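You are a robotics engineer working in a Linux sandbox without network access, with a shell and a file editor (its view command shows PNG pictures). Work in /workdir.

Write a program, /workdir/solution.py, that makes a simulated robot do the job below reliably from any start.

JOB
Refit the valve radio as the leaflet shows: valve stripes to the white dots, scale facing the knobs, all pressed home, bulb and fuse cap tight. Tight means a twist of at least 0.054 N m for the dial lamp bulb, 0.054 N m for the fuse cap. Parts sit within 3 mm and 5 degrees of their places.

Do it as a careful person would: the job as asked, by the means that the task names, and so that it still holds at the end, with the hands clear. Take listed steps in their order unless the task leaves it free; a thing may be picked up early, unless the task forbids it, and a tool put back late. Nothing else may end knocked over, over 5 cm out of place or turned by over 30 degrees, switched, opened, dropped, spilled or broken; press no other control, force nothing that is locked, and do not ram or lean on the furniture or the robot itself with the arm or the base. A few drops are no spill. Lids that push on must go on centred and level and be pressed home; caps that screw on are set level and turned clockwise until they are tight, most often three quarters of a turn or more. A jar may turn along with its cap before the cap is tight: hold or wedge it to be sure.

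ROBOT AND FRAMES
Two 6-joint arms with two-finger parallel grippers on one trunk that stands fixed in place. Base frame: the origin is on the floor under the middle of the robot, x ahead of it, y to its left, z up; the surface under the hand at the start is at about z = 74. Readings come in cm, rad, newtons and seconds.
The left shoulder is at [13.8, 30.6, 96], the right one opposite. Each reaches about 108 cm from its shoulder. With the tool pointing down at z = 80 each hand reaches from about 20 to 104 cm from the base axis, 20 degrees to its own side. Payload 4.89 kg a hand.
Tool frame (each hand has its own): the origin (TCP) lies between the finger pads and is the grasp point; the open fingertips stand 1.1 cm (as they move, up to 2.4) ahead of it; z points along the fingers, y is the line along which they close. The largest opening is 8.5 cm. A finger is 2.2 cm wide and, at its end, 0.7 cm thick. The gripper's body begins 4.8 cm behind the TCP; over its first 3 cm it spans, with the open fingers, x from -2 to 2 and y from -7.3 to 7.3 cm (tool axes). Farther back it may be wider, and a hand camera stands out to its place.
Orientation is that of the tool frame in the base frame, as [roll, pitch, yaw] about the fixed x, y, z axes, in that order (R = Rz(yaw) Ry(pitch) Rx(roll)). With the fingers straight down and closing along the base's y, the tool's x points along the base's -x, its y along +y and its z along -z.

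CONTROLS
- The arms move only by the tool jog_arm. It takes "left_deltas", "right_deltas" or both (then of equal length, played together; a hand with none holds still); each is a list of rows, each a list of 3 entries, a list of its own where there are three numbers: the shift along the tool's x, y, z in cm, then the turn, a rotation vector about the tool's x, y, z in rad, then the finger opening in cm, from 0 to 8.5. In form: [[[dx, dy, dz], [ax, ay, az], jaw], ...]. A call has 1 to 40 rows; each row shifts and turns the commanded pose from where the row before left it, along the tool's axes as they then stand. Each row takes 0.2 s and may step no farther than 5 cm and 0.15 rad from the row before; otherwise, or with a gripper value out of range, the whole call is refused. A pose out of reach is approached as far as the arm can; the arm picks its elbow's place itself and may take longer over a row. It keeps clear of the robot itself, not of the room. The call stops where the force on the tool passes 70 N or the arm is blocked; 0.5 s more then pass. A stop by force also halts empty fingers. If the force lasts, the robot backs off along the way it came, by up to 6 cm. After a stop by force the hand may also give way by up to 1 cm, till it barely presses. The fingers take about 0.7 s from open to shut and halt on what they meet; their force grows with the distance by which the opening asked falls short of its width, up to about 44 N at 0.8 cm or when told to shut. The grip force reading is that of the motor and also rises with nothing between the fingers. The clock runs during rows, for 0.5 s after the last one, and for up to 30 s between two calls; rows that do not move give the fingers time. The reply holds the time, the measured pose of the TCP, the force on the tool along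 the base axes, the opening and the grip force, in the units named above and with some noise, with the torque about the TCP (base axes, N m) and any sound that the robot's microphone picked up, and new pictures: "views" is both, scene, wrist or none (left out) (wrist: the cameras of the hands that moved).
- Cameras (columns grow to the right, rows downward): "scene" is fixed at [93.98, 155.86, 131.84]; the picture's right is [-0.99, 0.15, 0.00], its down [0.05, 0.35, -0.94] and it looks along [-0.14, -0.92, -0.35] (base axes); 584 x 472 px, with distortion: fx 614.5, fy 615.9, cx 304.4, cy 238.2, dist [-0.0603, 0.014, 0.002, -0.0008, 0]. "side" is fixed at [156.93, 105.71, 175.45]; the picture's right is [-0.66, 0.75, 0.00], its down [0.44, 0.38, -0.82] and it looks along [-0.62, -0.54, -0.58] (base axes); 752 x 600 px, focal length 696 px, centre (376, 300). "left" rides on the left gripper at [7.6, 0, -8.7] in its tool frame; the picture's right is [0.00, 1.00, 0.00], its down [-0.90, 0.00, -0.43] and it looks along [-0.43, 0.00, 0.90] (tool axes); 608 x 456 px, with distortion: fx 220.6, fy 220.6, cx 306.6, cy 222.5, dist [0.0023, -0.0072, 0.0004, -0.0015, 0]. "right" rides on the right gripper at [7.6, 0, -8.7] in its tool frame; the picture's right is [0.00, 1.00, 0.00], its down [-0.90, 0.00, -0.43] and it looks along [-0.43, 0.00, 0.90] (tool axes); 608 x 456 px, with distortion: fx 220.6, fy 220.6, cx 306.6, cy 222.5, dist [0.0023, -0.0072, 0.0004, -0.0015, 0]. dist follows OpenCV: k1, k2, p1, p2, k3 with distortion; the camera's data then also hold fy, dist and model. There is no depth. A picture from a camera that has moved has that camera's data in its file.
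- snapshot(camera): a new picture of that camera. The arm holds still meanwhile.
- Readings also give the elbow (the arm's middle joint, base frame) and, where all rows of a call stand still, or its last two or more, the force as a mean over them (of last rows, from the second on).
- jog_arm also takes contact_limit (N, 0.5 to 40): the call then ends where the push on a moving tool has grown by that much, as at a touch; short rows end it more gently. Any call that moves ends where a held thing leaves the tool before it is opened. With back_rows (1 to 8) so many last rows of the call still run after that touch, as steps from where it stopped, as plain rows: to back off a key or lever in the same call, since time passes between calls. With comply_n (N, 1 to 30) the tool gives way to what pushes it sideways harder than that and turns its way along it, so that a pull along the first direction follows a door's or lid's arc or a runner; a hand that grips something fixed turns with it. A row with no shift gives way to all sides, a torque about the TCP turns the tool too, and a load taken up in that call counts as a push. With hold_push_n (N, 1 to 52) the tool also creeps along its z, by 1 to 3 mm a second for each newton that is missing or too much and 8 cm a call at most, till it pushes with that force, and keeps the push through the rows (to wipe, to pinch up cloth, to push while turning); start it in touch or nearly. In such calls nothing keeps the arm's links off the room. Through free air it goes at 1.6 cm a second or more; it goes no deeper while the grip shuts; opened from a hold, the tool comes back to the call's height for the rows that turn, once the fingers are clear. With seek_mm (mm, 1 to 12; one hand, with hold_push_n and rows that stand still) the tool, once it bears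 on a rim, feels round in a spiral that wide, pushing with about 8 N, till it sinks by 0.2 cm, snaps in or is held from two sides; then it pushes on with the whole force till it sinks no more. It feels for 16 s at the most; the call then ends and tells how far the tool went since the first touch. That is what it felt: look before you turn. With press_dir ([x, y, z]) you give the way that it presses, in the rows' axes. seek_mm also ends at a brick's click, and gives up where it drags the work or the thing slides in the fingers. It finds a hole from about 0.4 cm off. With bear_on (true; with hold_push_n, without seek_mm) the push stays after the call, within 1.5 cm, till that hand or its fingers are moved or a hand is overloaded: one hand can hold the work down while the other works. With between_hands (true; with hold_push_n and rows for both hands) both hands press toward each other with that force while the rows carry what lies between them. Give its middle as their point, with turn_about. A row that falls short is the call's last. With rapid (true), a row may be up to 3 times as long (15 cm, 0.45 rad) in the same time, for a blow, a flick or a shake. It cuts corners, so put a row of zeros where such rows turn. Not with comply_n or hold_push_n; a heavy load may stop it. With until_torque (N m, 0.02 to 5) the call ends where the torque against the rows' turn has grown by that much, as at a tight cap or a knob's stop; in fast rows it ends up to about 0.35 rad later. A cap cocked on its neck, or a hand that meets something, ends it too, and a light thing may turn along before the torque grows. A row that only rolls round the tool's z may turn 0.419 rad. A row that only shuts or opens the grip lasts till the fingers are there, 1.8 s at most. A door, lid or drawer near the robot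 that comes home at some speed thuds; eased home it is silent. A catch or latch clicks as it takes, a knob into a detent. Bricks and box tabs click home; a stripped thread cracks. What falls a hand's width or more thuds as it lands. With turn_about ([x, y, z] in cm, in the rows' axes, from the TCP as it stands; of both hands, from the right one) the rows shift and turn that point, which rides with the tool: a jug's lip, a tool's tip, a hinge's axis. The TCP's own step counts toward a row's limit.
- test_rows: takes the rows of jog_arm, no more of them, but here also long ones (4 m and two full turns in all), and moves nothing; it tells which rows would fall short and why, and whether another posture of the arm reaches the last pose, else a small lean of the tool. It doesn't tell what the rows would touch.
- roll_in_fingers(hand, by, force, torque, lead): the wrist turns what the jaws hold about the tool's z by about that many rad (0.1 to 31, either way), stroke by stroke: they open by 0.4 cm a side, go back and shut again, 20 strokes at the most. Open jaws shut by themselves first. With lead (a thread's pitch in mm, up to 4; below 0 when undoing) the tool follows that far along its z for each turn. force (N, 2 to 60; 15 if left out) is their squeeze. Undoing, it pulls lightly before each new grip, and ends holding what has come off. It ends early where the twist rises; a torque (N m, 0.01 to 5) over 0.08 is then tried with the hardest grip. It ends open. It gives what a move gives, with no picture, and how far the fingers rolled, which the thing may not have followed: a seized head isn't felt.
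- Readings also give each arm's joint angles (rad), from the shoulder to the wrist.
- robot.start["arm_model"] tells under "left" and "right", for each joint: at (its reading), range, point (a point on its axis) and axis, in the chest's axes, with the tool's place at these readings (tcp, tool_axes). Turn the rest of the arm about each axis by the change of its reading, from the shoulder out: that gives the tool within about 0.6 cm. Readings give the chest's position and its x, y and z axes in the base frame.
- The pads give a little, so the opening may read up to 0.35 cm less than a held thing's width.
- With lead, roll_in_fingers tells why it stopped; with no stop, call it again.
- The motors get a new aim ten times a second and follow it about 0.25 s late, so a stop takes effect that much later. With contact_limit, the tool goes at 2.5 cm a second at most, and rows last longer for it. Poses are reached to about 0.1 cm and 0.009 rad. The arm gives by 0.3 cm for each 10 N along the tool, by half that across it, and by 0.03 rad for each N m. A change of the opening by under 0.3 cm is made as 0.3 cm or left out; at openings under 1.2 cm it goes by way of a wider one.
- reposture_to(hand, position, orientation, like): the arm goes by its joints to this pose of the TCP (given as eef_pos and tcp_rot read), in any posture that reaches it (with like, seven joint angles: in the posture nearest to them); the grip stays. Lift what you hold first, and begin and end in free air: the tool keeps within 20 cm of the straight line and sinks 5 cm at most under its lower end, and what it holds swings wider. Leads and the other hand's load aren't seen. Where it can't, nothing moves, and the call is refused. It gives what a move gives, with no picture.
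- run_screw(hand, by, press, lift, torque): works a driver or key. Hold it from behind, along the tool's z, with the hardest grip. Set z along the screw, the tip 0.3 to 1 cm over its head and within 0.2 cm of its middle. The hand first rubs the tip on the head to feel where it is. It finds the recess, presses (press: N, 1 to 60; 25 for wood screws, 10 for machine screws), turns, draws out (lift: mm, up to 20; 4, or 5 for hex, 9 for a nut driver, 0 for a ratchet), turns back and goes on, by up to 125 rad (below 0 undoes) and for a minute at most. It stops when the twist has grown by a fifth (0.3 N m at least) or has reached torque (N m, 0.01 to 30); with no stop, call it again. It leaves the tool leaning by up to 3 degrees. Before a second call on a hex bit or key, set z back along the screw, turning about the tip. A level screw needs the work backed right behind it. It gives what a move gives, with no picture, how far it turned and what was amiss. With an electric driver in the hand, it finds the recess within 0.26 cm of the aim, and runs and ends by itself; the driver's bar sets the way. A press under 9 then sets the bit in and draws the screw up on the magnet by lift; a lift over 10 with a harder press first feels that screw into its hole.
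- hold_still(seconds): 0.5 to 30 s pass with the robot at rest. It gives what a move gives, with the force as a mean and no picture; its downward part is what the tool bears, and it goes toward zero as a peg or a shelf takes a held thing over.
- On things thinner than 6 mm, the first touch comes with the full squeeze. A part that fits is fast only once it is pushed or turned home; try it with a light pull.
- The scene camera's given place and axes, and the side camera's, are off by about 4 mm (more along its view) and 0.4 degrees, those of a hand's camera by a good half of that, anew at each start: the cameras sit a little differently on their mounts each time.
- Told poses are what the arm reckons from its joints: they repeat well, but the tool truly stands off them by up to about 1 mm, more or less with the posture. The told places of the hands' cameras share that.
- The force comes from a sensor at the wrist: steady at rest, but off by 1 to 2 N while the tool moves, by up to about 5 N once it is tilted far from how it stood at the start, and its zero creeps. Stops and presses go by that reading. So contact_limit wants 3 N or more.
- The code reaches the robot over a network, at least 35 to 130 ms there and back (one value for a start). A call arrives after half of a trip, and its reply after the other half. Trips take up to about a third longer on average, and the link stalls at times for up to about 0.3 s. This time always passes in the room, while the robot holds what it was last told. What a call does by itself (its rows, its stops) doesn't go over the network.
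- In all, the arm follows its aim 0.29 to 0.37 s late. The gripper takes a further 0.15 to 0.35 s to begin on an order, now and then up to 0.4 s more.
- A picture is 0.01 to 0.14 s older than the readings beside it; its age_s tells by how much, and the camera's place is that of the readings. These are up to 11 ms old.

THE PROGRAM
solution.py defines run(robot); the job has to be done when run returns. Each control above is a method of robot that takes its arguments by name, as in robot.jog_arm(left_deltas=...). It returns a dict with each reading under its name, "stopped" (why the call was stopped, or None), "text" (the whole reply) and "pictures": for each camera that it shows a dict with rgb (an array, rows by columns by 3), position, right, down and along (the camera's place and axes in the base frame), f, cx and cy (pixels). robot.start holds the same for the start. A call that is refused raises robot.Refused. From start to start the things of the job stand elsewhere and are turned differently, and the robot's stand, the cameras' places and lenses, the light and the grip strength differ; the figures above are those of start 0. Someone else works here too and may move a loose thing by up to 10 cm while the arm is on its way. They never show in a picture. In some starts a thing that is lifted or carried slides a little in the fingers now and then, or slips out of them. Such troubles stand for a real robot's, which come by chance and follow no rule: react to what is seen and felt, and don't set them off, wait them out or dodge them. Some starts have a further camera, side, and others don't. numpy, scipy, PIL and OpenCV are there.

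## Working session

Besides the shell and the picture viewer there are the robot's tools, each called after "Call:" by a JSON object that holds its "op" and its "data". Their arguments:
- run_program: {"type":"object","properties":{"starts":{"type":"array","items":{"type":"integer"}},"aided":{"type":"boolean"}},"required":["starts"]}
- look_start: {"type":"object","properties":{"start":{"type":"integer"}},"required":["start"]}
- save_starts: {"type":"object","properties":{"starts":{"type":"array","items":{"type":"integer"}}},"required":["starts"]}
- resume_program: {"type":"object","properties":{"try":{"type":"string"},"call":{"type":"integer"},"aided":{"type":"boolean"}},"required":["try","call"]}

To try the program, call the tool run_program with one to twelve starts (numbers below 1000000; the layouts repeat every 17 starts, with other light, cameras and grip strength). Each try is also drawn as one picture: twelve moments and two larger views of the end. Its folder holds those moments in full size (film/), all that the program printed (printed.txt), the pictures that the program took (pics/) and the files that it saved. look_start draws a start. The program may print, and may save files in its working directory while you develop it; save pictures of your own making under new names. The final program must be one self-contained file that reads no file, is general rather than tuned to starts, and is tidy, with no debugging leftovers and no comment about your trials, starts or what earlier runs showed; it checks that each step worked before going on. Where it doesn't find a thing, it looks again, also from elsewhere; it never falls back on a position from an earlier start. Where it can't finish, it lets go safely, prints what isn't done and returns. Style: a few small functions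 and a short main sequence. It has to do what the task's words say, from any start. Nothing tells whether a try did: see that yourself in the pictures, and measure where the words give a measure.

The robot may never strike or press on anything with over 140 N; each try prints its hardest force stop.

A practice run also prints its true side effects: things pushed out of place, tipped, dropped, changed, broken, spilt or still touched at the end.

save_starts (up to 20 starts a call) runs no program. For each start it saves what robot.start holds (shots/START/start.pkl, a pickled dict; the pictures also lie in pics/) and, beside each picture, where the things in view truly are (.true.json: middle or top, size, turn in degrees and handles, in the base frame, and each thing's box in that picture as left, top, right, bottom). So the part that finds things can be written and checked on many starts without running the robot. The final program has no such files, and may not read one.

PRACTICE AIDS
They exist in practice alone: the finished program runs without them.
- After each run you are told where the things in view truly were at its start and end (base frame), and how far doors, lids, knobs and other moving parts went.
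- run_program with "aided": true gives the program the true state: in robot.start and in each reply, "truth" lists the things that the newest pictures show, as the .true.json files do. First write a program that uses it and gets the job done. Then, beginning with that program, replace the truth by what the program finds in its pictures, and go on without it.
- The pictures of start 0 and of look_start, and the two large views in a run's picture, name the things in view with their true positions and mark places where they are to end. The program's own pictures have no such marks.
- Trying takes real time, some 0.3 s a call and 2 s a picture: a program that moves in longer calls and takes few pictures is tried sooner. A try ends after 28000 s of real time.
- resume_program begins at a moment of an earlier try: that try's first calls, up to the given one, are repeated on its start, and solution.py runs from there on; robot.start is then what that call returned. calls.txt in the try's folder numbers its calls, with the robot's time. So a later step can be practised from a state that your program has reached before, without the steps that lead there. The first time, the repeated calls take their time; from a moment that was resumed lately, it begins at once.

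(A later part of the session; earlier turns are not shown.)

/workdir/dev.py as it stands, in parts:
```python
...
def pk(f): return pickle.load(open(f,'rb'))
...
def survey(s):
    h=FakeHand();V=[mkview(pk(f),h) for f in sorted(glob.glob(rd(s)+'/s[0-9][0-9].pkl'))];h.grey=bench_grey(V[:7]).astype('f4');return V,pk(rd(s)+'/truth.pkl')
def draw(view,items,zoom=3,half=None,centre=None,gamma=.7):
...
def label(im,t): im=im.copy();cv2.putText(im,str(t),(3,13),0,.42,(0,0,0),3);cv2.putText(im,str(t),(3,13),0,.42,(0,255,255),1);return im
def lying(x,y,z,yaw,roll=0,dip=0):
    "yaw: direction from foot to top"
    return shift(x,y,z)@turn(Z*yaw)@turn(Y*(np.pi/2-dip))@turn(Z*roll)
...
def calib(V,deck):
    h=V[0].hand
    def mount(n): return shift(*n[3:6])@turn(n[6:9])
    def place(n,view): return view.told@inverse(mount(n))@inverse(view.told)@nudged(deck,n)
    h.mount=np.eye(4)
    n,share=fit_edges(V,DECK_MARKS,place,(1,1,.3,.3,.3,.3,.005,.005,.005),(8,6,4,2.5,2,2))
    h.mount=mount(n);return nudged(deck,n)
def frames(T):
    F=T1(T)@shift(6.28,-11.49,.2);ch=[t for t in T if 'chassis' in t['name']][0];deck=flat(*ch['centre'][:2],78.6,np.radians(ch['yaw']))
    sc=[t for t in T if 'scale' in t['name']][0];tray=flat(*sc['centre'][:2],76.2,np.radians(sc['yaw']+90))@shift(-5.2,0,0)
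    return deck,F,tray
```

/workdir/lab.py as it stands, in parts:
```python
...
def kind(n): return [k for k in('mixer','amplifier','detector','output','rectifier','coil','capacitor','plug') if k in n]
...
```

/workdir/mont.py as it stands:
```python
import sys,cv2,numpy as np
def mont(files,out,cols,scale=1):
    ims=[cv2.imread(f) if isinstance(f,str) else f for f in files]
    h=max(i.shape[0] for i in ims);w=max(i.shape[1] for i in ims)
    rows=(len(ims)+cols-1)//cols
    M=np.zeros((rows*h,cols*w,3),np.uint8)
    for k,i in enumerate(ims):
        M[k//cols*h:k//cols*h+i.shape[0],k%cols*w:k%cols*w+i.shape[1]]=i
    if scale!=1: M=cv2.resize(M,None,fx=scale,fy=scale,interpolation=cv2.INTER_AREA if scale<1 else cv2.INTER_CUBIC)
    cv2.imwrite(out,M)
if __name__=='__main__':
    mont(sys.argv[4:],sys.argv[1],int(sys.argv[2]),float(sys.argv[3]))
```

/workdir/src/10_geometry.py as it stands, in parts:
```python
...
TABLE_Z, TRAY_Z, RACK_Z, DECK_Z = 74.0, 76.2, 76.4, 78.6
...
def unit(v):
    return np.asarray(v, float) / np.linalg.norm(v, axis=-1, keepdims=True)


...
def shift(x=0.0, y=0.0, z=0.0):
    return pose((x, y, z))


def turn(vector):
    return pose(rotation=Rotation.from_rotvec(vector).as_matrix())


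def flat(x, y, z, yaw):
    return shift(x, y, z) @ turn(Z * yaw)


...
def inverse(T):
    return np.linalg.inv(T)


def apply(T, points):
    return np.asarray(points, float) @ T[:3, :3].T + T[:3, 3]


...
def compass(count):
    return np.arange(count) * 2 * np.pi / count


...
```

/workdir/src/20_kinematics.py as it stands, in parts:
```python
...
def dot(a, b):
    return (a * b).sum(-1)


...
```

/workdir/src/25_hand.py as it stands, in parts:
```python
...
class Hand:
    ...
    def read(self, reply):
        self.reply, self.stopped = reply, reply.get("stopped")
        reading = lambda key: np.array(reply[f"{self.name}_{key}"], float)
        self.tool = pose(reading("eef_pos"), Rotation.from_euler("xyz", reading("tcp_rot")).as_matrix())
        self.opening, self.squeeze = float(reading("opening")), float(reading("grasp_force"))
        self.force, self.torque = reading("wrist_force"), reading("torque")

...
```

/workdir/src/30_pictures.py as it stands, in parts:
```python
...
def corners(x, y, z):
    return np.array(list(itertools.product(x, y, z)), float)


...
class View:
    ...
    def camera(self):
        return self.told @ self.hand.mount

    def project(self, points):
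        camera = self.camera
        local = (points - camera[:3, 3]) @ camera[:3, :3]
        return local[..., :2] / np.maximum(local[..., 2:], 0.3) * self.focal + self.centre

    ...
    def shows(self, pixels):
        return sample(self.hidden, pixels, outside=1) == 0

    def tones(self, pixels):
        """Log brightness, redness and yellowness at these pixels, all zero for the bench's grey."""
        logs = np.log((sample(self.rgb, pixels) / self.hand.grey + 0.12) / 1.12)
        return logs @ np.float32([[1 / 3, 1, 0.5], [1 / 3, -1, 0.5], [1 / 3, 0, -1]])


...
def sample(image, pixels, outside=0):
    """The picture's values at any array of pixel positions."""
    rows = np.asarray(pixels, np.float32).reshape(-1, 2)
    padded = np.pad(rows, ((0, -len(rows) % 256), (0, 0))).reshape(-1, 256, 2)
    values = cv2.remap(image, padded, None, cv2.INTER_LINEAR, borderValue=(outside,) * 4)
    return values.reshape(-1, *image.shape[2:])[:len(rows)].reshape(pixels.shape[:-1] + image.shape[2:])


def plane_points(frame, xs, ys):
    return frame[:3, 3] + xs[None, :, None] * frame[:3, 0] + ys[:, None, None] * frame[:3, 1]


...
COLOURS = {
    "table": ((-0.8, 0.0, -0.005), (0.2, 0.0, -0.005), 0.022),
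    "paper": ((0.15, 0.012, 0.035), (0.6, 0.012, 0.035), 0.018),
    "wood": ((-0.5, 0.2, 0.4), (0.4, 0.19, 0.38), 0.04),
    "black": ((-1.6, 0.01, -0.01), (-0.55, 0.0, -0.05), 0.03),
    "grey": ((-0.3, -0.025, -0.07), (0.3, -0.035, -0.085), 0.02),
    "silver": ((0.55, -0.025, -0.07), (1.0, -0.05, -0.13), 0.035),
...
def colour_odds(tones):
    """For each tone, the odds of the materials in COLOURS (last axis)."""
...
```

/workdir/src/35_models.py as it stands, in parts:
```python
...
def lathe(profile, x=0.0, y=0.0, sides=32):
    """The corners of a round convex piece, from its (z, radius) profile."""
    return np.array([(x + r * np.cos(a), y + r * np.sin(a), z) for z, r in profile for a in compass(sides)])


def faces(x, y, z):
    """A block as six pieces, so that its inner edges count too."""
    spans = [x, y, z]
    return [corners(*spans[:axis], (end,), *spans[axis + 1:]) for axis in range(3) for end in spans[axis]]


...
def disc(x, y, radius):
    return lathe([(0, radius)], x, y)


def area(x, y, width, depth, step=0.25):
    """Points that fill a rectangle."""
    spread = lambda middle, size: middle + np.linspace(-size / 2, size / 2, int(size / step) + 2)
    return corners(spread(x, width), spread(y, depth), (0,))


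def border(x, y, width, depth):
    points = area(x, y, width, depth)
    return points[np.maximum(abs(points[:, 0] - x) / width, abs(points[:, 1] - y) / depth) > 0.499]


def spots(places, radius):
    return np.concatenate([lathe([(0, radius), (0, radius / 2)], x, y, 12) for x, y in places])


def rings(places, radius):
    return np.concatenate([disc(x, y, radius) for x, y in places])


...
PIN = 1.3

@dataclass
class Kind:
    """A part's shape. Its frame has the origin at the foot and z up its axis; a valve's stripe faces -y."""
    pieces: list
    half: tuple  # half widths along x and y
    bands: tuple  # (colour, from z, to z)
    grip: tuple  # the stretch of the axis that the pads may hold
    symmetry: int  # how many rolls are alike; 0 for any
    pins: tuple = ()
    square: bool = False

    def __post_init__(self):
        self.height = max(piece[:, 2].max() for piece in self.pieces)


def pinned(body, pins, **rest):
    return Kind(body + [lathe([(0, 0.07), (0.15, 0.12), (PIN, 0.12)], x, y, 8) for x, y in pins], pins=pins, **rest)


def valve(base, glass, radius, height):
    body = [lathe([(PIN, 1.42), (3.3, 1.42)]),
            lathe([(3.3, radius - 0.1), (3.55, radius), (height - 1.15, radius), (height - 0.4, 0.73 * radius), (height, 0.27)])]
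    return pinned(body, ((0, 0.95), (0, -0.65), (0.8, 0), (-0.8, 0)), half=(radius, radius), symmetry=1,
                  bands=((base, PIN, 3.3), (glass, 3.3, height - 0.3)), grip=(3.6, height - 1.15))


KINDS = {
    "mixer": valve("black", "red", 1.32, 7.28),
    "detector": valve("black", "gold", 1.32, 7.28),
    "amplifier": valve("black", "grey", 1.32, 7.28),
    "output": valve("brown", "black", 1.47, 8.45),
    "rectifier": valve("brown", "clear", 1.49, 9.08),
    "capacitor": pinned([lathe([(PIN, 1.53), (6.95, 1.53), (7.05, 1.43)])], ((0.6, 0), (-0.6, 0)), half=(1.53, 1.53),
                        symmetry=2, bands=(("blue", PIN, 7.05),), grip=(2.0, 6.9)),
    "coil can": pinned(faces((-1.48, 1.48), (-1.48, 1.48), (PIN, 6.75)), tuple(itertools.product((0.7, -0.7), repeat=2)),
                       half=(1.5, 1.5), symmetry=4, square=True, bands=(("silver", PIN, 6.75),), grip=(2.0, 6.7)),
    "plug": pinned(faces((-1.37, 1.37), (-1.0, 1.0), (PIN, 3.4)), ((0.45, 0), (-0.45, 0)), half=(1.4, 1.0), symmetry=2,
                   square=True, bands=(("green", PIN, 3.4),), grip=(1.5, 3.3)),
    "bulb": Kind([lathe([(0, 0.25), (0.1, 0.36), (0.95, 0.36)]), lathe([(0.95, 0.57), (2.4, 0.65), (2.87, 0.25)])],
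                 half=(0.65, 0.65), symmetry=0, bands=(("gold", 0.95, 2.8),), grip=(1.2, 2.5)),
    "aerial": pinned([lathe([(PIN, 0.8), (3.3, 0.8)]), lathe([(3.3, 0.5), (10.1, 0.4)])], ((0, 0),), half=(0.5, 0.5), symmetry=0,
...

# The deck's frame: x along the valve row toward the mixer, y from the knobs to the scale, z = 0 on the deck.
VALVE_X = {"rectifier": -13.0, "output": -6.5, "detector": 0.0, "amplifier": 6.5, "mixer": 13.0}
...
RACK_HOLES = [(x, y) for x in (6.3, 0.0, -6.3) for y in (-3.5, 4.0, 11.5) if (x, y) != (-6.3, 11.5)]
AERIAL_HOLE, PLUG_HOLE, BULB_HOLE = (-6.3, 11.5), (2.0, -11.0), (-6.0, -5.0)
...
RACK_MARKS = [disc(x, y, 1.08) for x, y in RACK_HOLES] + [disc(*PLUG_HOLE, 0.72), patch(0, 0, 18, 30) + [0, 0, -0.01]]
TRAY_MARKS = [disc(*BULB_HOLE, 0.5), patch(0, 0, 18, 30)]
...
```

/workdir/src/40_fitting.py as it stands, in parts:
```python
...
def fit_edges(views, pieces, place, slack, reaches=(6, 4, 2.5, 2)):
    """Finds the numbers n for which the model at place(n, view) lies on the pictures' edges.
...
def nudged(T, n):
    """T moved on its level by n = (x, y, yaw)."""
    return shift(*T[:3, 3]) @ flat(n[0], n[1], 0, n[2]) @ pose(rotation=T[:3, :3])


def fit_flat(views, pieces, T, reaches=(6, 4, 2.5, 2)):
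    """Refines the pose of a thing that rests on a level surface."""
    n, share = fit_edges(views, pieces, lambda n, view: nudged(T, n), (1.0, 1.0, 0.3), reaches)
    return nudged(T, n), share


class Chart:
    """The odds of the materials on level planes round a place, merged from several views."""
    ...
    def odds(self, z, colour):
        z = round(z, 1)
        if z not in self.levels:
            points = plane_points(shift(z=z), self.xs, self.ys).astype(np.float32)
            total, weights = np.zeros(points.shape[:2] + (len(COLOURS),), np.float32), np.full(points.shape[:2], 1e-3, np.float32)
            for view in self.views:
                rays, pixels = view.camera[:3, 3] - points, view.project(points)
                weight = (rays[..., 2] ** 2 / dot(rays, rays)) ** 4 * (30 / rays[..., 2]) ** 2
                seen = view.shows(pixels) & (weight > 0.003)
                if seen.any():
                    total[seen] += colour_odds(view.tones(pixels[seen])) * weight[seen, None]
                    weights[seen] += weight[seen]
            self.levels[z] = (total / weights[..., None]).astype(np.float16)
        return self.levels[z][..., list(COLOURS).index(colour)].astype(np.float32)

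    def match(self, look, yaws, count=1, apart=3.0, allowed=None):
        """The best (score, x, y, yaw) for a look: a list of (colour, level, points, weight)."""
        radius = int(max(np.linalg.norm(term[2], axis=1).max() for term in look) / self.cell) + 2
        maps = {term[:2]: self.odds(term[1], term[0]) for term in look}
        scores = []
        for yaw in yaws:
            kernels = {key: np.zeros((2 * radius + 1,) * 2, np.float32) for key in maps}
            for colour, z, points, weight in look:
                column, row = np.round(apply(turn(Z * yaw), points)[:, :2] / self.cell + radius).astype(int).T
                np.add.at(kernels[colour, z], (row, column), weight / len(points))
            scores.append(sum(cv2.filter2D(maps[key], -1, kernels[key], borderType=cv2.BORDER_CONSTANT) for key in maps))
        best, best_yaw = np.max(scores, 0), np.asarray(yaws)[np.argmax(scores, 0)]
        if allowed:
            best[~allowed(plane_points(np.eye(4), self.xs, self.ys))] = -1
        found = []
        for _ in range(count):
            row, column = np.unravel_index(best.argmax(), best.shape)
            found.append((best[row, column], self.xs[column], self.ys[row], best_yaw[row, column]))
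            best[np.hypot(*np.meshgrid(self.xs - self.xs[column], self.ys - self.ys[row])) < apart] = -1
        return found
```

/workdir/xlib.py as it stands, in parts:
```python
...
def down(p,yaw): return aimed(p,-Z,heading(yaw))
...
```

View /workdir/v/b.png

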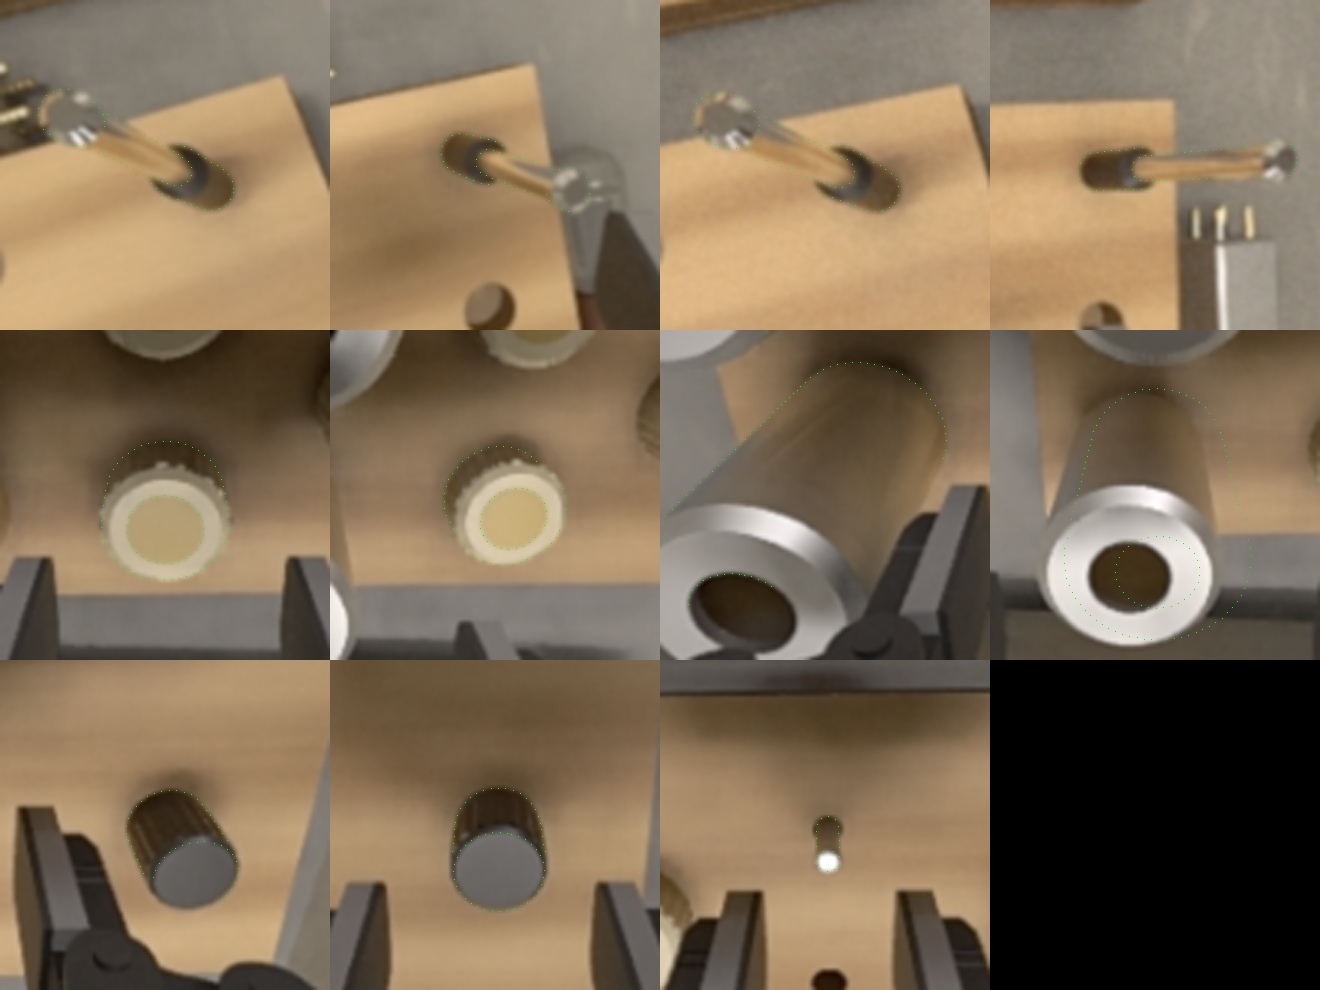

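```bash
cd /workdir; cat > o4.py <<'E'
from dev import *
R={}
for s in (0,3,12,7,1,2,5,9):
    V,T=survey(s);deck,rack,tray=frames(T);calib(V[:12],deck);tray,q=fit_flat(V[:12],TRAY_MARKS,tray)
    a=[t for t in T if 'aerial' in t['name']][0];c=np.array(a['centre'])
    for nm,P in (('knobring',apply(tray,rings(KNOB_PLACES,1.13)+[0,0,1.8])),('knobmid',apply(tray,spots(KNOB_PLACES,.5)+[0,0,1.8])),('cantop',apply(tray,rings([(-6,11.5),(0,11.5)],1.3)+[0,0,6.7])),('canhole',apply(tray,spots([(-6,11.5),(0,11.5)],.5)+[0,0,6.7])),
      ('captop',apply(tray,spots([(-3.5,-11)],.6)+[0,0,2.37])),('fusetop',apply(tray,spots([(-1,-5)],.1)+[0,0,1.8])),('aerbase',np.array([[c[0],c[1],z] for z in(77,77.5,78,78.5)])),('wood',apply(tray,area(-3,-8,4,1)))):
        for v in V[:12]:
            px=v.project(P);ok=v.shows(px);d=unit(v.camera[:3,3]-P.mean(0))
            if ok.sum()>2 and d[2]>.7: R.setdefault(nm,[]).append(np.r_[np.median(v.tones(px[ok]),0),colour_odds(v.tones(px[ok])).mean(0)])
for k,v in R.items():
    v=np.array(v);print(k,len(v),np.percentile(v[:,:3],[10,50,90],axis=0).round(2).tolist(),{c:round(float(x),2) for c,x in zip(COLOURS,v[:,3:].mean(0)) if x>.08})
E
python3 o4.py
```

```text
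knobring 37 [[0.26, 0.05, 0.17], [0.4, 0.05, 0.2], [0.55, 0.06, 0.22]] {'brass': 0.93}
knobmid 36 [[0.02, 0.12, 0.42], [0.11, 0.15, 0.58], [0.36, 0.16, 0.67]] {'wood': 0.21, 'gold': 0.52}
cantop 26 [[0.05, -0.02, -0.07], [0.18, -0.01, -0.04], [0.52, -0.01, -0.03]] {'table': 0.45, 'grey': 0.18, 'silver': 0.31}
canhole 26 [[-1.61, 0.16, 0.31], [-1.45, 0.2, 0.4], [-1.22, 0.23, 0.49]] {'gold': 0.08}
captop 24 [[-0.95, -0.01, -0.06], [-0.34, -0.0, -0.05], [0.06, 0.01, -0.0]] {'table': 0.26, 'black': 0.35, 'grey': 0.34}
fusetop 23 [[-0.51, -0.03, -0.09], [0.34, 0.05, 0.03], [0.82, 0.15, 0.33]] {'paper': 0.1, 'wood': 0.13, 'silver': 0.35, 'brass': 0.11, 'brown': 0.15}
aerbase 36 [[-1.12, 0.14, 0.23], [-0.97, 0.17, 0.29], [-0.74, 0.19, 0.36]] {'wood': 0.09, 'brown': 0.48, 'gold': 0.1}
wood 28 [[-0.23, 0.19, 0.38], [0.09, 0.2, 0.4], [0.2, 0.23, 0.45]] {'wood': 0.91}
```

```bash
cd /workdir; python3 - <<'E'
import re
p='src/30_pictures.py';s=open(p).read()
s=s.replace('''    "grey": ((-0.3''','''    "dusk": ((-1.7, 0.16, 0.3), (-1.0, 0.15, 0.25), 0.05),
    "grey": ((-0.3''')
s=s.rstrip()+'''


def odds_of(odds, materials):
    """The odds of any of the materials that the text names."""
    return sum(odds[..., list(COLOURS).index(name)].astype(np.float32) for name in materials.split())

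'''
s+='\n'
open(p,'w').write(s)
p='src/40_fitting.py';s=open(p).read()
s=s.replace('return self.levels[z][..., list(COLOURS).index(colour)].astype(np.float32)','return odds_of(self.levels[z], colour)')
open(p,'w').write(s)
p='src/35_models.py';s=open(p).read()
a=s.index('@dataclass\nclass Kind');b=s.index("# The deck's frame")
s=s[:a]+'''@dataclass
class Kind:
    """A part's shape. Its frame has the origin at the foot and z up its axis; a valve's stripe faces -y."""
    pieces: list
    half: tuple  # half widths along x and y
    bands: tuple  # the sides: (materials, from z, to z)
    top: tuple  # the end: (materials, radius of a ring that has them)
    grip: tuple  # the stretch of the axis that the pads may hold
    symmetry: int = 0  # how many rolls are alike; 0 for any
    pins: tuple = ()
    square: bool = False

    def __post_init__(self):
        self.height = max(piece[:, 2].max() for piece in self.pieces)


def pinned(body, pins, **rest):
    return Kind(body + [lathe([(0, 0.07), (0.15, 0.12), (PIN, 0.12)], x, y, 8) for x, y in pins], pins=pins, **rest)


def valve(base, glass, radius, height):
    body = [lathe([(PIN, 1.42), (3.3, 1.42)]),
            lathe([(3.3, radius - 0.1), (3.55, radius), (height - 1.15, radius), (height - 0.4, 0.73 * radius), (height, 0.27)])]
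    return pinned(body, ((0, 0.95), (0, -0.65), (0.8, 0), (-0.8, 0)), half=(radius, radius), symmetry=1,
                  bands=((base, PIN, 3.3), (glass, 3.3, height - 0.5)), top=((glass, 0.6),), grip=(3.6, height - 1.15))


BLACK, METAL = "black dusk", "table grey silver paper"
KINDS = {
    "mixer": valve(BLACK, "red", 1.32, 7.28),
    "detector": valve(BLACK, "gold", 1.32, 7.28),
    "amplifier": valve(BLACK, "grey", 1.32, 7.28),
    "output": valve("brown", BLACK, 1.47, 8.45),
    "rectifier": valve("brown", METAL, 1.49, 9.08),
    "capacitor": pinned([lathe([(PIN, 1.53), (6.95, 1.53), (7.05, 1.43)])], ((0.6, 0), (-0.6, 0)), half=(1.53, 1.53),
                        bands=(("blue", PIN, 7.05),), top=((METAL, 0.7),), grip=(2.0, 6.9), symmetry=2),
    "coil can": pinned(faces((-1.48, 1.48), (-1.48, 1.48), (PIN, 6.75)), tuple(itertools.product((0.7, -0.7), repeat=2)),
                       half=(1.48, 1.48), bands=(("silver grey", PIN, 6.75),), top=(("silver grey", 1.0),), grip=(2.0, 6.7),
                       symmetry=4, square=True),
    "plug": pinned(faces((-1.37, 1.37), (-1.0, 1.0), (PIN, 3.4)), ((0.45, 0), (-0.45, 0)), half=(1.37, 1.0),
                   bands=(("green", PIN, 3.4),), top=(("green", 0.6),), grip=(1.5, 3.3), symmetry=2, square=True),
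    "bulb": Kind([lathe([(0, 0.25), (0.1, 0.36), (0.95, 0.36)]), lathe([(0.95, 0.57), (2.4, 0.65), (2.87, 0.25)])],
                 half=(0.62, 0.62), bands=(("gold", 0.95, 2.7),), top=(("gold", 0.3),), grip=(1.2, 2.5)),
    "aerial": pinned([lathe([(PIN, 0.75), (4.24, 0.75)]), lathe([(4.24, 0.44), (9.6, 0.44)]), lathe([(9.6, 0.52), (10.0, 0.52)])],
                     ((0, 0),), half=(0.75, 0.75), bands=((BLACK + " brown", PIN, 4.24),), top=(), grip=(4.6, 9.4)),
    "screening can": Kind([lathe([(0, 2.0), (6.34, 2.0), (6.68, 1.71)]), lathe([(6.69, 0.88)])], half=(2.0, 2.0),
                          bands=(), top=((METAL, 1.3), (BLACK, 0.5)), grip=(2.0, 6.3)),
    "knob": Kind([lathe([(0, 1.52), (1.56, 1.52), (1.78, 1.32)]), lathe([(1.79, 0.9)])], half=(1.52, 1.52),
                 bands=(), top=(("brass", 1.12), ("gold wood", 0.5)), grip=(0.2, 1.56)),
    "fuse cap": Kind([lathe([(0, 1.11), (2.35, 1.11)]), lathe([(2.36, 1.04)])], half=(1.11, 1.11),
                     bands=((BLACK, 0, 2.35),), top=(("black table grey", 0.6),), grip=(0.5, 2.35)),
    "fuse": Kind([lathe([(0, 0.29), (3.2, 0.29)]), lathe([(3.21, 0.28)])], half=(0.29, 0.29),
                 bands=(), top=((METAL + " brass", 0.1),), grip=(0.5, 3.2)),
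}

'''+s[b:]
open(p,'w').write(s)
E
cat > src/45_finding.py <<'E'
# ---------------------------------------------------------------- finding parts

def lying(kind, x, y, z, yaw, roll=0.0):
    """The pose of a part that lies with its middle at (x, y, z) and its top toward yaw; at roll 0 its -y side is down."""
    return flat(x, y, z, yaw) @ turn(Y * np.pi / 2) @ turn(Z * (np.pi / 2 + roll)) @ shift(z=-kind.height / 2)


def middle_of(kind, T):
    return apply(T, Z * kind.height / 2)


def is_upright(T):
    return T[2, 2] > 0.9


def lying_look(kind, z):
    width, length, look = 2 * min(kind.half), kind.height, []
    for materials, low, high in kind.bands:
        inside = area((low + high - length) / 2, 0, max(high - low - 0.7, 0.4), max(width - 0.9, 0.4))
        look.append((materials, z, inside, 1 / len(kind.bands)))
        if materials != METAL:
            look.append((materials, z, border((low + high - length) / 2, 0, high - low + 1.6, 2 * max(kind.half) + 1.4), -1 / len(kind.bands)))
    return look


def standing_look(kind, foot):
    rounds = [(materials, round(foot + kind.height - 0.4), radius) for materials, radius in kind.top]
    rounds += [(materials, round(foot + (low + high) / 2), min(kind.half) / 2) for materials, low, high in kind.bands[:1]]
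    return ([(materials, z, disc(0, 0, radius), 1 / len(rounds)) for materials, z, radius in rounds]
            + [(materials, z, disc(0, 0, max(kind.half) + 1), -1 / len(rounds)) for materials, z, _ in rounds])


def likeness(views, kind, T):
    """How much the pictures show the part's materials where it would be: the mean, held down by its worst piece."""
    skins = [(materials, disc(0, 0, radius) + Z * (kind.height - 0.1), Z) for materials, radius in kind.top]
    for materials, low, high in kind.bands:
        normals = lathe([(0, 1)] * 4)
        skins.append((materials, normals * (*kind.half, 0) + Z * np.repeat(np.linspace(low + 0.4, high - 0.4, 4), 32)[:, None], normals))
    sums = np.zeros((len(skins), 2))
    for view in views:
        eye = apply(inverse(T), view.camera[:3, 3])
        for row, (materials, points, normals) in zip(sums, skins):
            pixels = view.project(apply(T, points))
            weights = (dot(unit(eye - points), normals) - 0.4).clip(0) * view.shows(pixels) / len(points)
            row += weights @ odds_of(colour_odds(view.tones(pixels)), materials), weights.sum()
    seen = sums[sums[:, 1] > 0.01]
    odds = seen[:, 0] / seen[:, 1]
    return (odds.mean() + odds.min()) / 2 if len(odds) else 0.0


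def best_views(views, point, count):
    """The views that show the point nearest and most from above."""
    showing = [view for view in views if view.shows(view.project(point + 2 * corners(*[(-1, 1)] * 3))).mean() > 0.6]
    return sorted(showing, key=lambda view: np.linalg.norm((view.camera[:3, 3] - point) * [1.4, 1.4, 1]))[:count]


def refit(views, kind, T, reaches=(5, 3, 2)):
    """Refines the pose of a resting part, and rates it from 0 to 1."""
    middle = middle_of(kind, T)
    views = best_views(views, middle, 3)
    if not views:
        return T, 0.0
    centre = shift(*middle)
    place = lambda n, view=None: nudged(centre, n) @ inverse(centre) @ T
    n, share = fit_edges(views, kind.pieces, place, (1.0, 1.0, 0.3), reaches)
    return place(n), share * likeness(views, kind, place(n))


def guesses(chart, kind, floor):
    """Rough poses of the part wherever the chart looks like it. floor(points) gives the level that a part rests on there."""
    levels = floor(plane_points(np.eye(4), chart.xs, chart.ys))
    found = []
    for level in np.unique(levels[np.isfinite(levels)]):
        allowed = levels == level
        for half, roll in {kind.half[0]: np.pi / 2, kind.half[1]: 0.0}.items() if kind.bands else ():
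            look = lying_look(kind, round(2 * (level + (1.4 if kind.square else 1) * half)) / 2)
            found += [(score, lying(kind, x, y, level + half, yaw, roll)) for score, x, y, yaw in chart.match(look, compass(24), 3, 2.5, allowed)]
        found += [(score - 0.1, shift(x, y, level)) for score, x, y, _ in chart.match(standing_look(kind, level), [0], 2, 2.5, allowed)]
    return [T for score, T in sorted(found, key=lambda item: -item[0])[:5] if score > 0.15]


def turned_round(kind, T):
    """The other poses that have nearly the same coloured body."""
    if is_upright(T):
        return [T @ turn(Z * a) for a in (0.4, 0.8, 1.2, 1.6, 2.0, 2.4, 2.8)[:7 if kind.symmetry == 2 else 3]] if kind.square else []
    if len(kind.bands) > 1:
        return []
    centre = shift(*apply(T, Z * sum(kind.bands[0][1:]) / 2))
    return [centre @ turn(Z * a) @ inverse(centre) @ T for a in compass(8 if kind.height < 4 else 2)[1:]]


def rated(views, kind, poses):
    """(rating, refined pose) for the poses that look at all like the part, the best first."""
    found = []
    for T in poses:
        if likeness(best_views(views, middle_of(kind, T), 3), kind, T) > 0.15:
            fits = [refit(views, kind, other) for other in [T] + turned_round(kind, T)]
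            found.append(max(fits, key=lambda fit: fit[1])[::-1])
    return sorted(found, key=lambda item: -item[0])


E
python3 - <<'E'
p='/workdir/src/40_fitting.py';s=open(p).read()
s=s.replace('''        if allowed:
            best[~allowed(plane_points(np.eye(4), self.xs, self.ys))] = -1
''','''        best[~np.broadcast_to(allowed, best.shape)] = -1
''').replace('allowed=None','allowed=True')
open(p,'w').write(s)
E
cat > t2.py <<'E'
from dev import *
L=pk('labels.pkl')
def inside(F,P,hx,hy):
    q=apply(inverse(F),P);return (abs(q[...,0])<hx)&(abs(q[...,1])<hy)
for s in map(int,sys.argv[1:]):
    V,T=survey(s);deck,rack,tray=frames(T);deck=calib(V[:12],deck);W=V[:7]+V[12:14]
    rack,_=fit_flat(W,RACK_MARKS,rack);tray,_=fit_flat(W,TRAY_MARKS,tray)
    def floor(P):
        z=np.full(P.shape[:-1],TABLE_Z)
        for F,hx,hy in ((deck,17.5,11.3),(rack,9,15),(tray,9,15),(rack@shift(-22,0,0),8,14)): z[inside(F,P,hx,hy)]=np.nan
        return z
    t0=time.time();C=Chart(W,deck[:3,3],55,1/3);o=[]
    for k in list(KINDS)[:10]:
        K=KINDS[k];seeds=[rack@shift(x,y,-PIN) for x,y in ([PLUG_HOLE] if k=='plug' else [AERIAL_HOLE] if k=='aerial' else [] if k=='bulb' else RACK_HOLES)]
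        R=rated(W,K,guesses(C,K,floor)+seeds)
        lab=[l for l in L if l[0]==s and l[1] in k]
        def tag(r,G):
            c=middle_of(K,G)
            for l in lab:
                if np.linalg.norm(c-l[2]['centre'])<1.5 and G[:3,2]@l[3][:3,2]>.9: return '%d*%s'%(100*r,'^' if is_upright(G) else '')
            return '%d%s'%(100*r,'^' if is_upright(G) else '')
        o.append(k[:3]+':'+','.join(tag(*r) for r in R[:3 if k!='coil can' else 4]))
    print(s,*o,'%.0fs'%(time.time()-t0),flush=True)
E
export OMP_NUM_THREADS=1; (python3 t2.py 0 1 2 3 4 5 6 7 8 > /tmp/a & python3 t2.py 9 10 11 12 13 14 15 16 > /tmp/b; wait); cat /tmp/a /tmp/b
```

```text
Traceback (most recent call last):
  File "/workdir/t2.py", line 15, in <module>
    R=rated(W,K,guesses(C,K,floor)+seeds)
                ~~~~~~~^^^^^^^^^^^
  File "/workdir/src/45_finding.py", line 77, in guesses
    found += [(score, lying(kind, x, y, level + half, yaw, roll)) for score, x, y, yaw in chart.match(look, compass(24), 3, 2.5, allowed)]
                      ~~~~~^^^^^^^^^^^^^^^^^^^^^^^^^^^^^^^^^^^^^
  File "/workdir/dev.py", line 28, in lying
    return shift(x,y,z)@turn(Z*yaw)@turn(Y*(np.pi/2-dip))@turn(Z*roll)
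           ~~~~~^^^^^^^
  File "/workdir/src/10_geometry.py", line 31, in shift
    return pose((x, y, z))
  File "/workdir/src/10_geometry.py", line 26, in pose
    T[:3, :3], T[:3, 3] = rotation, position
               ~^^^^^^^
TypeError: float() argument must be a string or a real number, not 'Kind'
Traceback (most recent call last):
  File "/workdir/t2.py", line 15, in <module>
    R=rated(W,K,guesses(C,K,floor)+seeds)
                ~~~~~~~^^^^^^^^^^^
  File "/workdir/src/45_finding.py", line 77, in guesses
    found += [(score, lying(kind, x, y, level + half, yaw, roll)) for score, x, y, yaw in chart.match(look, compass(24), 3, 2.5, allowed)]
                      ~~~~~^^^^^^^^^^^^^^^^^^^^^^^^^^^^^^^^^^^^^
  File "/workdir/dev.py", line 28, in lying
    return shift(x,y,z)@turn(Z*yaw)@turn(Y*(np.pi/2-dip))@turn(Z*roll)
           ~~~~~^^^^^^^
  File "/workdir/src/10_geometry.py", line 31, in shift
    return pose((x, y, z))
  File "/workdir/src/10_geometry.py", line 26, in pose
    T[:3, :3], T[:3, 3] = rotation, position
               ~^^^^^^^
TypeError: float() argument must be a string or a real number, not 'Kind'
```

```bash
cd /workdir; sed -i 's/^def lying(x,y,z/def lying0(x,y,z/' dev.py; export OMP_NUM_THREADS=1; (python3 t2.py 0 1 2 3 4 5 6 7 8 > /tmp/a & python3 t2.py 9 10 11 12 13 14 15 16 > /tmp/b; wait); cat /tmp/a /tmp/b
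```

```text
0 mix:50*,14,14^ det:50*,7,2 amp:33*,10,9 out:69*,16,12 rec:33,27,19 cap:68*,37,14 coi:75*,72*,25,25^ plu:76^,69*,66 bul:79,47^,47 aer:31^,27,25 7s
1 mix:38*^,13^,12 det:83*^,30,13 amp:44*,19,9^ out:68*,15,14 rec:24,23,17 cap:91*,44*,18 coi:70*,69*,28,25^ plu:75*,69^,62* bul:83,54,42^ aer:36,31^,20^ 7s
2 mix:50*,15,13^ det:45*,12,11^ amp:34*,18^,14 out:67*,19^,11 rec:52*^,31,29^ cap:87*,53^,42^ coi:75*,71*^,27,22^ plu:87*,60*,51^ bul:77,54,52 aer:52,46^,26 7s
3 mix:52*,15,13^ det:41*,20^,7 amp:42*,23,13 out:66*,18,15 rec:39*,39,31^ cap:93*,47,43^ coi:73*^,64*,61*,23 plu:71*,64*,62^ bul:67,59,59^ aer:33,32,27^ 6s
4 mix:40*,14^,10 det:83*^,6,4 amp:28*,12^,10 out:59*,18,17 rec:44*,25,21^ cap:80*,36*,16^ coi:71*,59*,28,18^ plu:75*,64^,48 bul:84,42^,28 aer:41,36,35^ 7s
5 mix:42*,13,4 det:41*,26^,7 amp:30*,25^,15 out:47*,14,14 rec:38*,25,17^ cap:89*,83*,26^ coi:72*,58,34^,34 plu:54*,48*,36^ bul:72^,61,58 aer:30,26,25^ 7s
6 mix:31*,17^,13^ det:45*,13^,11 amp:50*,15,13^ out:53*^,17,16 rec:43*,42,26^ cap:94*,38,22^ coi:89*,58*,30^,23^ plu:77*,74*,69^ bul:67,65^,59 aer:46^,45,20 7s
7 mix:56*,11^,7 det:45*,22,7 amp:30*,13,10^ out:64*,16,12 rec:43*,30,24^ cap:91*,41,16 coi:61*,39*,27^,25 plu:59*,45,37^ bul:53,50^,47 aer:35^,28,26 7s
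8 mix:40*,17^,15^ det:86*^,13^,6 amp:31*,13^,11 out:66*,16,8 rec:26,25,20 cap:86*,84*,17^ coi:77*,61*,25^,11^ plu:84*,66*,56^ bul:81,47^,24 aer:31,27^,26 6s
9 mix:51*,7 det:42*,15,10^ amp:21*^,17,4 out:58*,13^,5 rec:23^,21,17 cap:60^,58*,34* coi:74*,72*,67*,24^ plu:82*,74^,70* bul:81,53,53^ aer:26^,25,17^ 7s
10 mix:53*,11^,9 det:29*,5 amp:24*,23,11^ out:39*^,11,8 rec:25^,23,21* cap:77*,75*,27^ coi:85*,65*,37*,32^ plu:71*,54*,47^ bul:80,58,50^ aer:22^,22^,21 7s
11 mix:39*,15^,11 det:49*,15,1 amp:31*,14,9 out:67*,16,7^ rec:37,33,24 cap:87*,48*,24 coi:69*,67*,35,23^ plu:79*,70*,58^ bul:76,61^,61 aer:39,33,29 7s
12 mix:56*,18^,11 det:82*^,7 amp:58*,18,14 out:56*,22,20 rec:56^,35,33 cap:73*^,23^ coi:77*,65*,41^,35 plu:15,13,13 bul:92,26^ aer:43^,34,27 5s
13 mix:33*,20,12^ det:35*,12^,9 amp:41*,22^,22 out:40*,20^,9 rec:44*^,38,16^ cap:93*,50,44^ coi:87*,62*,34^,30^ plu:71*,68*,62^ bul:89,75^,56 aer:41,37^,21^ 7s
14 mix:35*,13,13^ det:43*,7,6 amp:38*,17,15 out:40*,12,11 rec:27,26,22 cap:91*,42,23 coi:84*,74*,27,25^ plu:76*,63*,47^ bul:78,66^,56 aer:31,31,25^ 6s
15 mix:83*^,13^,10 det:28*,10,5^ amp:63*^,18,9 out:71*,21,12 rec:47*,38,34^ cap:84*,69^,34* coi:73*,73*,29^,26^ plu:86*,64^,58* bul:66,49^,45 aer:39^,23,21^ 7s
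16 mix:55*,18,12^ det:52*,8,3^ amp:35*,16,10 out:69*,23,14 rec:37,36^,30 cap:83*,79*,24 coi:75*,65*,29^,28^ plu:80*,55,54^ bul:78^,71,61 aer:47,41^,25 7s
```

```bash
cd /workdir; cat > o5.py <<'E'
from dev import *
L=pk('labels.pkl');ims=[];R={}
for s in range(17):
    V,T=survey(s);deck,rack,tray=frames(T);deck=calib(V[:12],deck);W=V[:7]+V[12:14]
    for l in L:
        if l[0]!=s or l[1] not in('rectifier','amplifier','mixer','output'):continue
        K=KINDS[l[1]];G,r=refit(W,K,l[3]);vs=best_views(W,middle_of(K,G),3)
        if l[1]=='rectifier' or (l[1]=='amplifier' and s<7): ims.append(label(draw(vs[0],[],3,34,middle_of(K,G)),'%d r%.2f l%.2f'%(s,r,likeness(vs,K,G))))
        if is_upright(G):continue
        for bi,(m,lo,hi) in enumerate(K.bands):
            N=lathe([(0,1)]*4);P=N*(*K.half,0)+Z*np.repeat(np.linspace(lo+.4,hi-.4,4),32)[:,None]
            for v in vs:
                eye=apply(inverse(G),v.camera[:3,3]);px=v.project(apply(G,P));ok=(dot(unit(eye-P),N)>.5)&v.shows(px)
                R.setdefault((l[1],bi),[]).append(v.tones(px[ok]))
for k,v in R.items():
    v=np.concatenate(v);print(k,np.percentile(v,[10,50,90],axis=0).round(2).tolist(),{c:round(float(x),2) for c,x in zip(COLOURS,colour_odds(v).mean(0)) if x>.06})
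mont(ims,'v/b.png',6)
E
python3 o5.py
```

```text
Traceback (most recent call last):
  File "/workdir/o5.py", line 14, in <module>
    R.setdefault((l[1],bi),[]).append(v.tones(px[ok]))
                                      ~~~~~~~^^^^^^^^
  File "/workdir/src/30_pictures.py", line 64, in tones
    logs = np.log((sample(self.rgb, pixels) / self.hand.grey + 0.12) / 1.12)
                   ~~~~~~^^^^^^^^^^^^^^^^^^
  File "/workdir/src/30_pictures.py", line 77, in sample
    values = cv2.remap(image, padded, None, cv2.INTER_LINEAR, borderValue=(outside,) * 4)
cv2.error: OpenCV(4.12.0) /io/opencv/modules/imgproc/src/imgwarp.cpp:1703: error: (-215:Assertion failed) !_map1.empty() in function 'remap'
```

View /workdir/v/b.png

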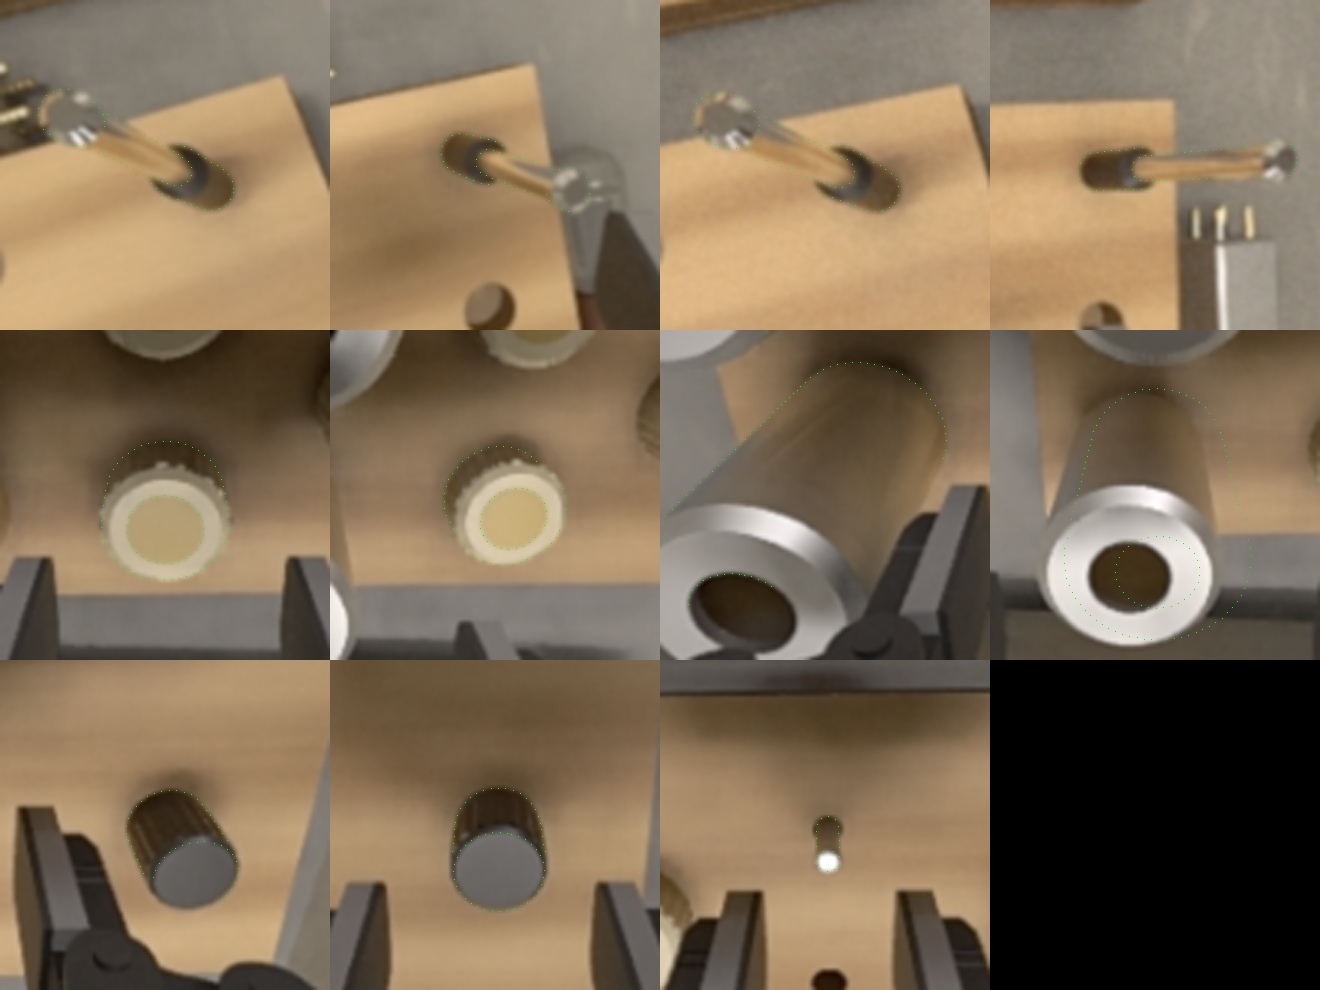

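```bash
cd /workdir; sed -i 's/padded = np.pad(rows, ((0, -len(rows) % 256), (0, 0)))/padded = np.pad(rows, ((0, 256 - len(rows) % 256), (0, 0)))/' src/30_pictures.py; python3 o5.py
```

```text
('rectifier', 0) [[-0.96, 0.12, 0.08], [-0.66, 0.26, 0.25], [-0.23, 0.33, 0.36]] {'dusk': 0.08, 'brown': 0.82}
('rectifier', 1) [[-0.44, -0.01, -0.02], [-0.28, 0.0, 0.02], [-0.09, 0.03, 0.04]] {'table': 0.65, 'black': 0.07, 'brass': 0.08}
('output', 0) [[-0.98, 0.12, 0.06], [-0.66, 0.26, 0.25], [-0.15, 0.34, 0.37]] {'brown': 0.87}
('output', 1) [[-1.13, -0.01, -0.07], [-0.81, 0.02, -0.02], [-0.35, 0.06, 0.04]] {'table': 0.2, 'black': 0.6, 'grey': 0.1}
('amplifier', 0) [[-1.11, -0.01, -0.05], [-0.75, 0.01, -0.0], [-0.29, 0.06, 0.08]] {'table': 0.36, 'black': 0.41, 'grey': 0.07}
('amplifier', 1) [[-0.3, -0.04, -0.09], [0.05, -0.03, -0.07], [0.25, -0.01, -0.05]] {'grey': 0.8}
('mixer', 0) [[-1.08, -0.01, -0.05], [-0.75, 0.02, 0.01], [-0.26, 0.13, 0.11]] {'table': 0.3, 'black': 0.34, 'dusk': 0.08, 'grey': 0.07, 'brown': 0.06}
('mixer', 1) [[-0.77, 0.73, 0.38], [-0.41, 0.88, 0.5], [-0.15, 1.01, 0.61]] {'red': 0.95}
```

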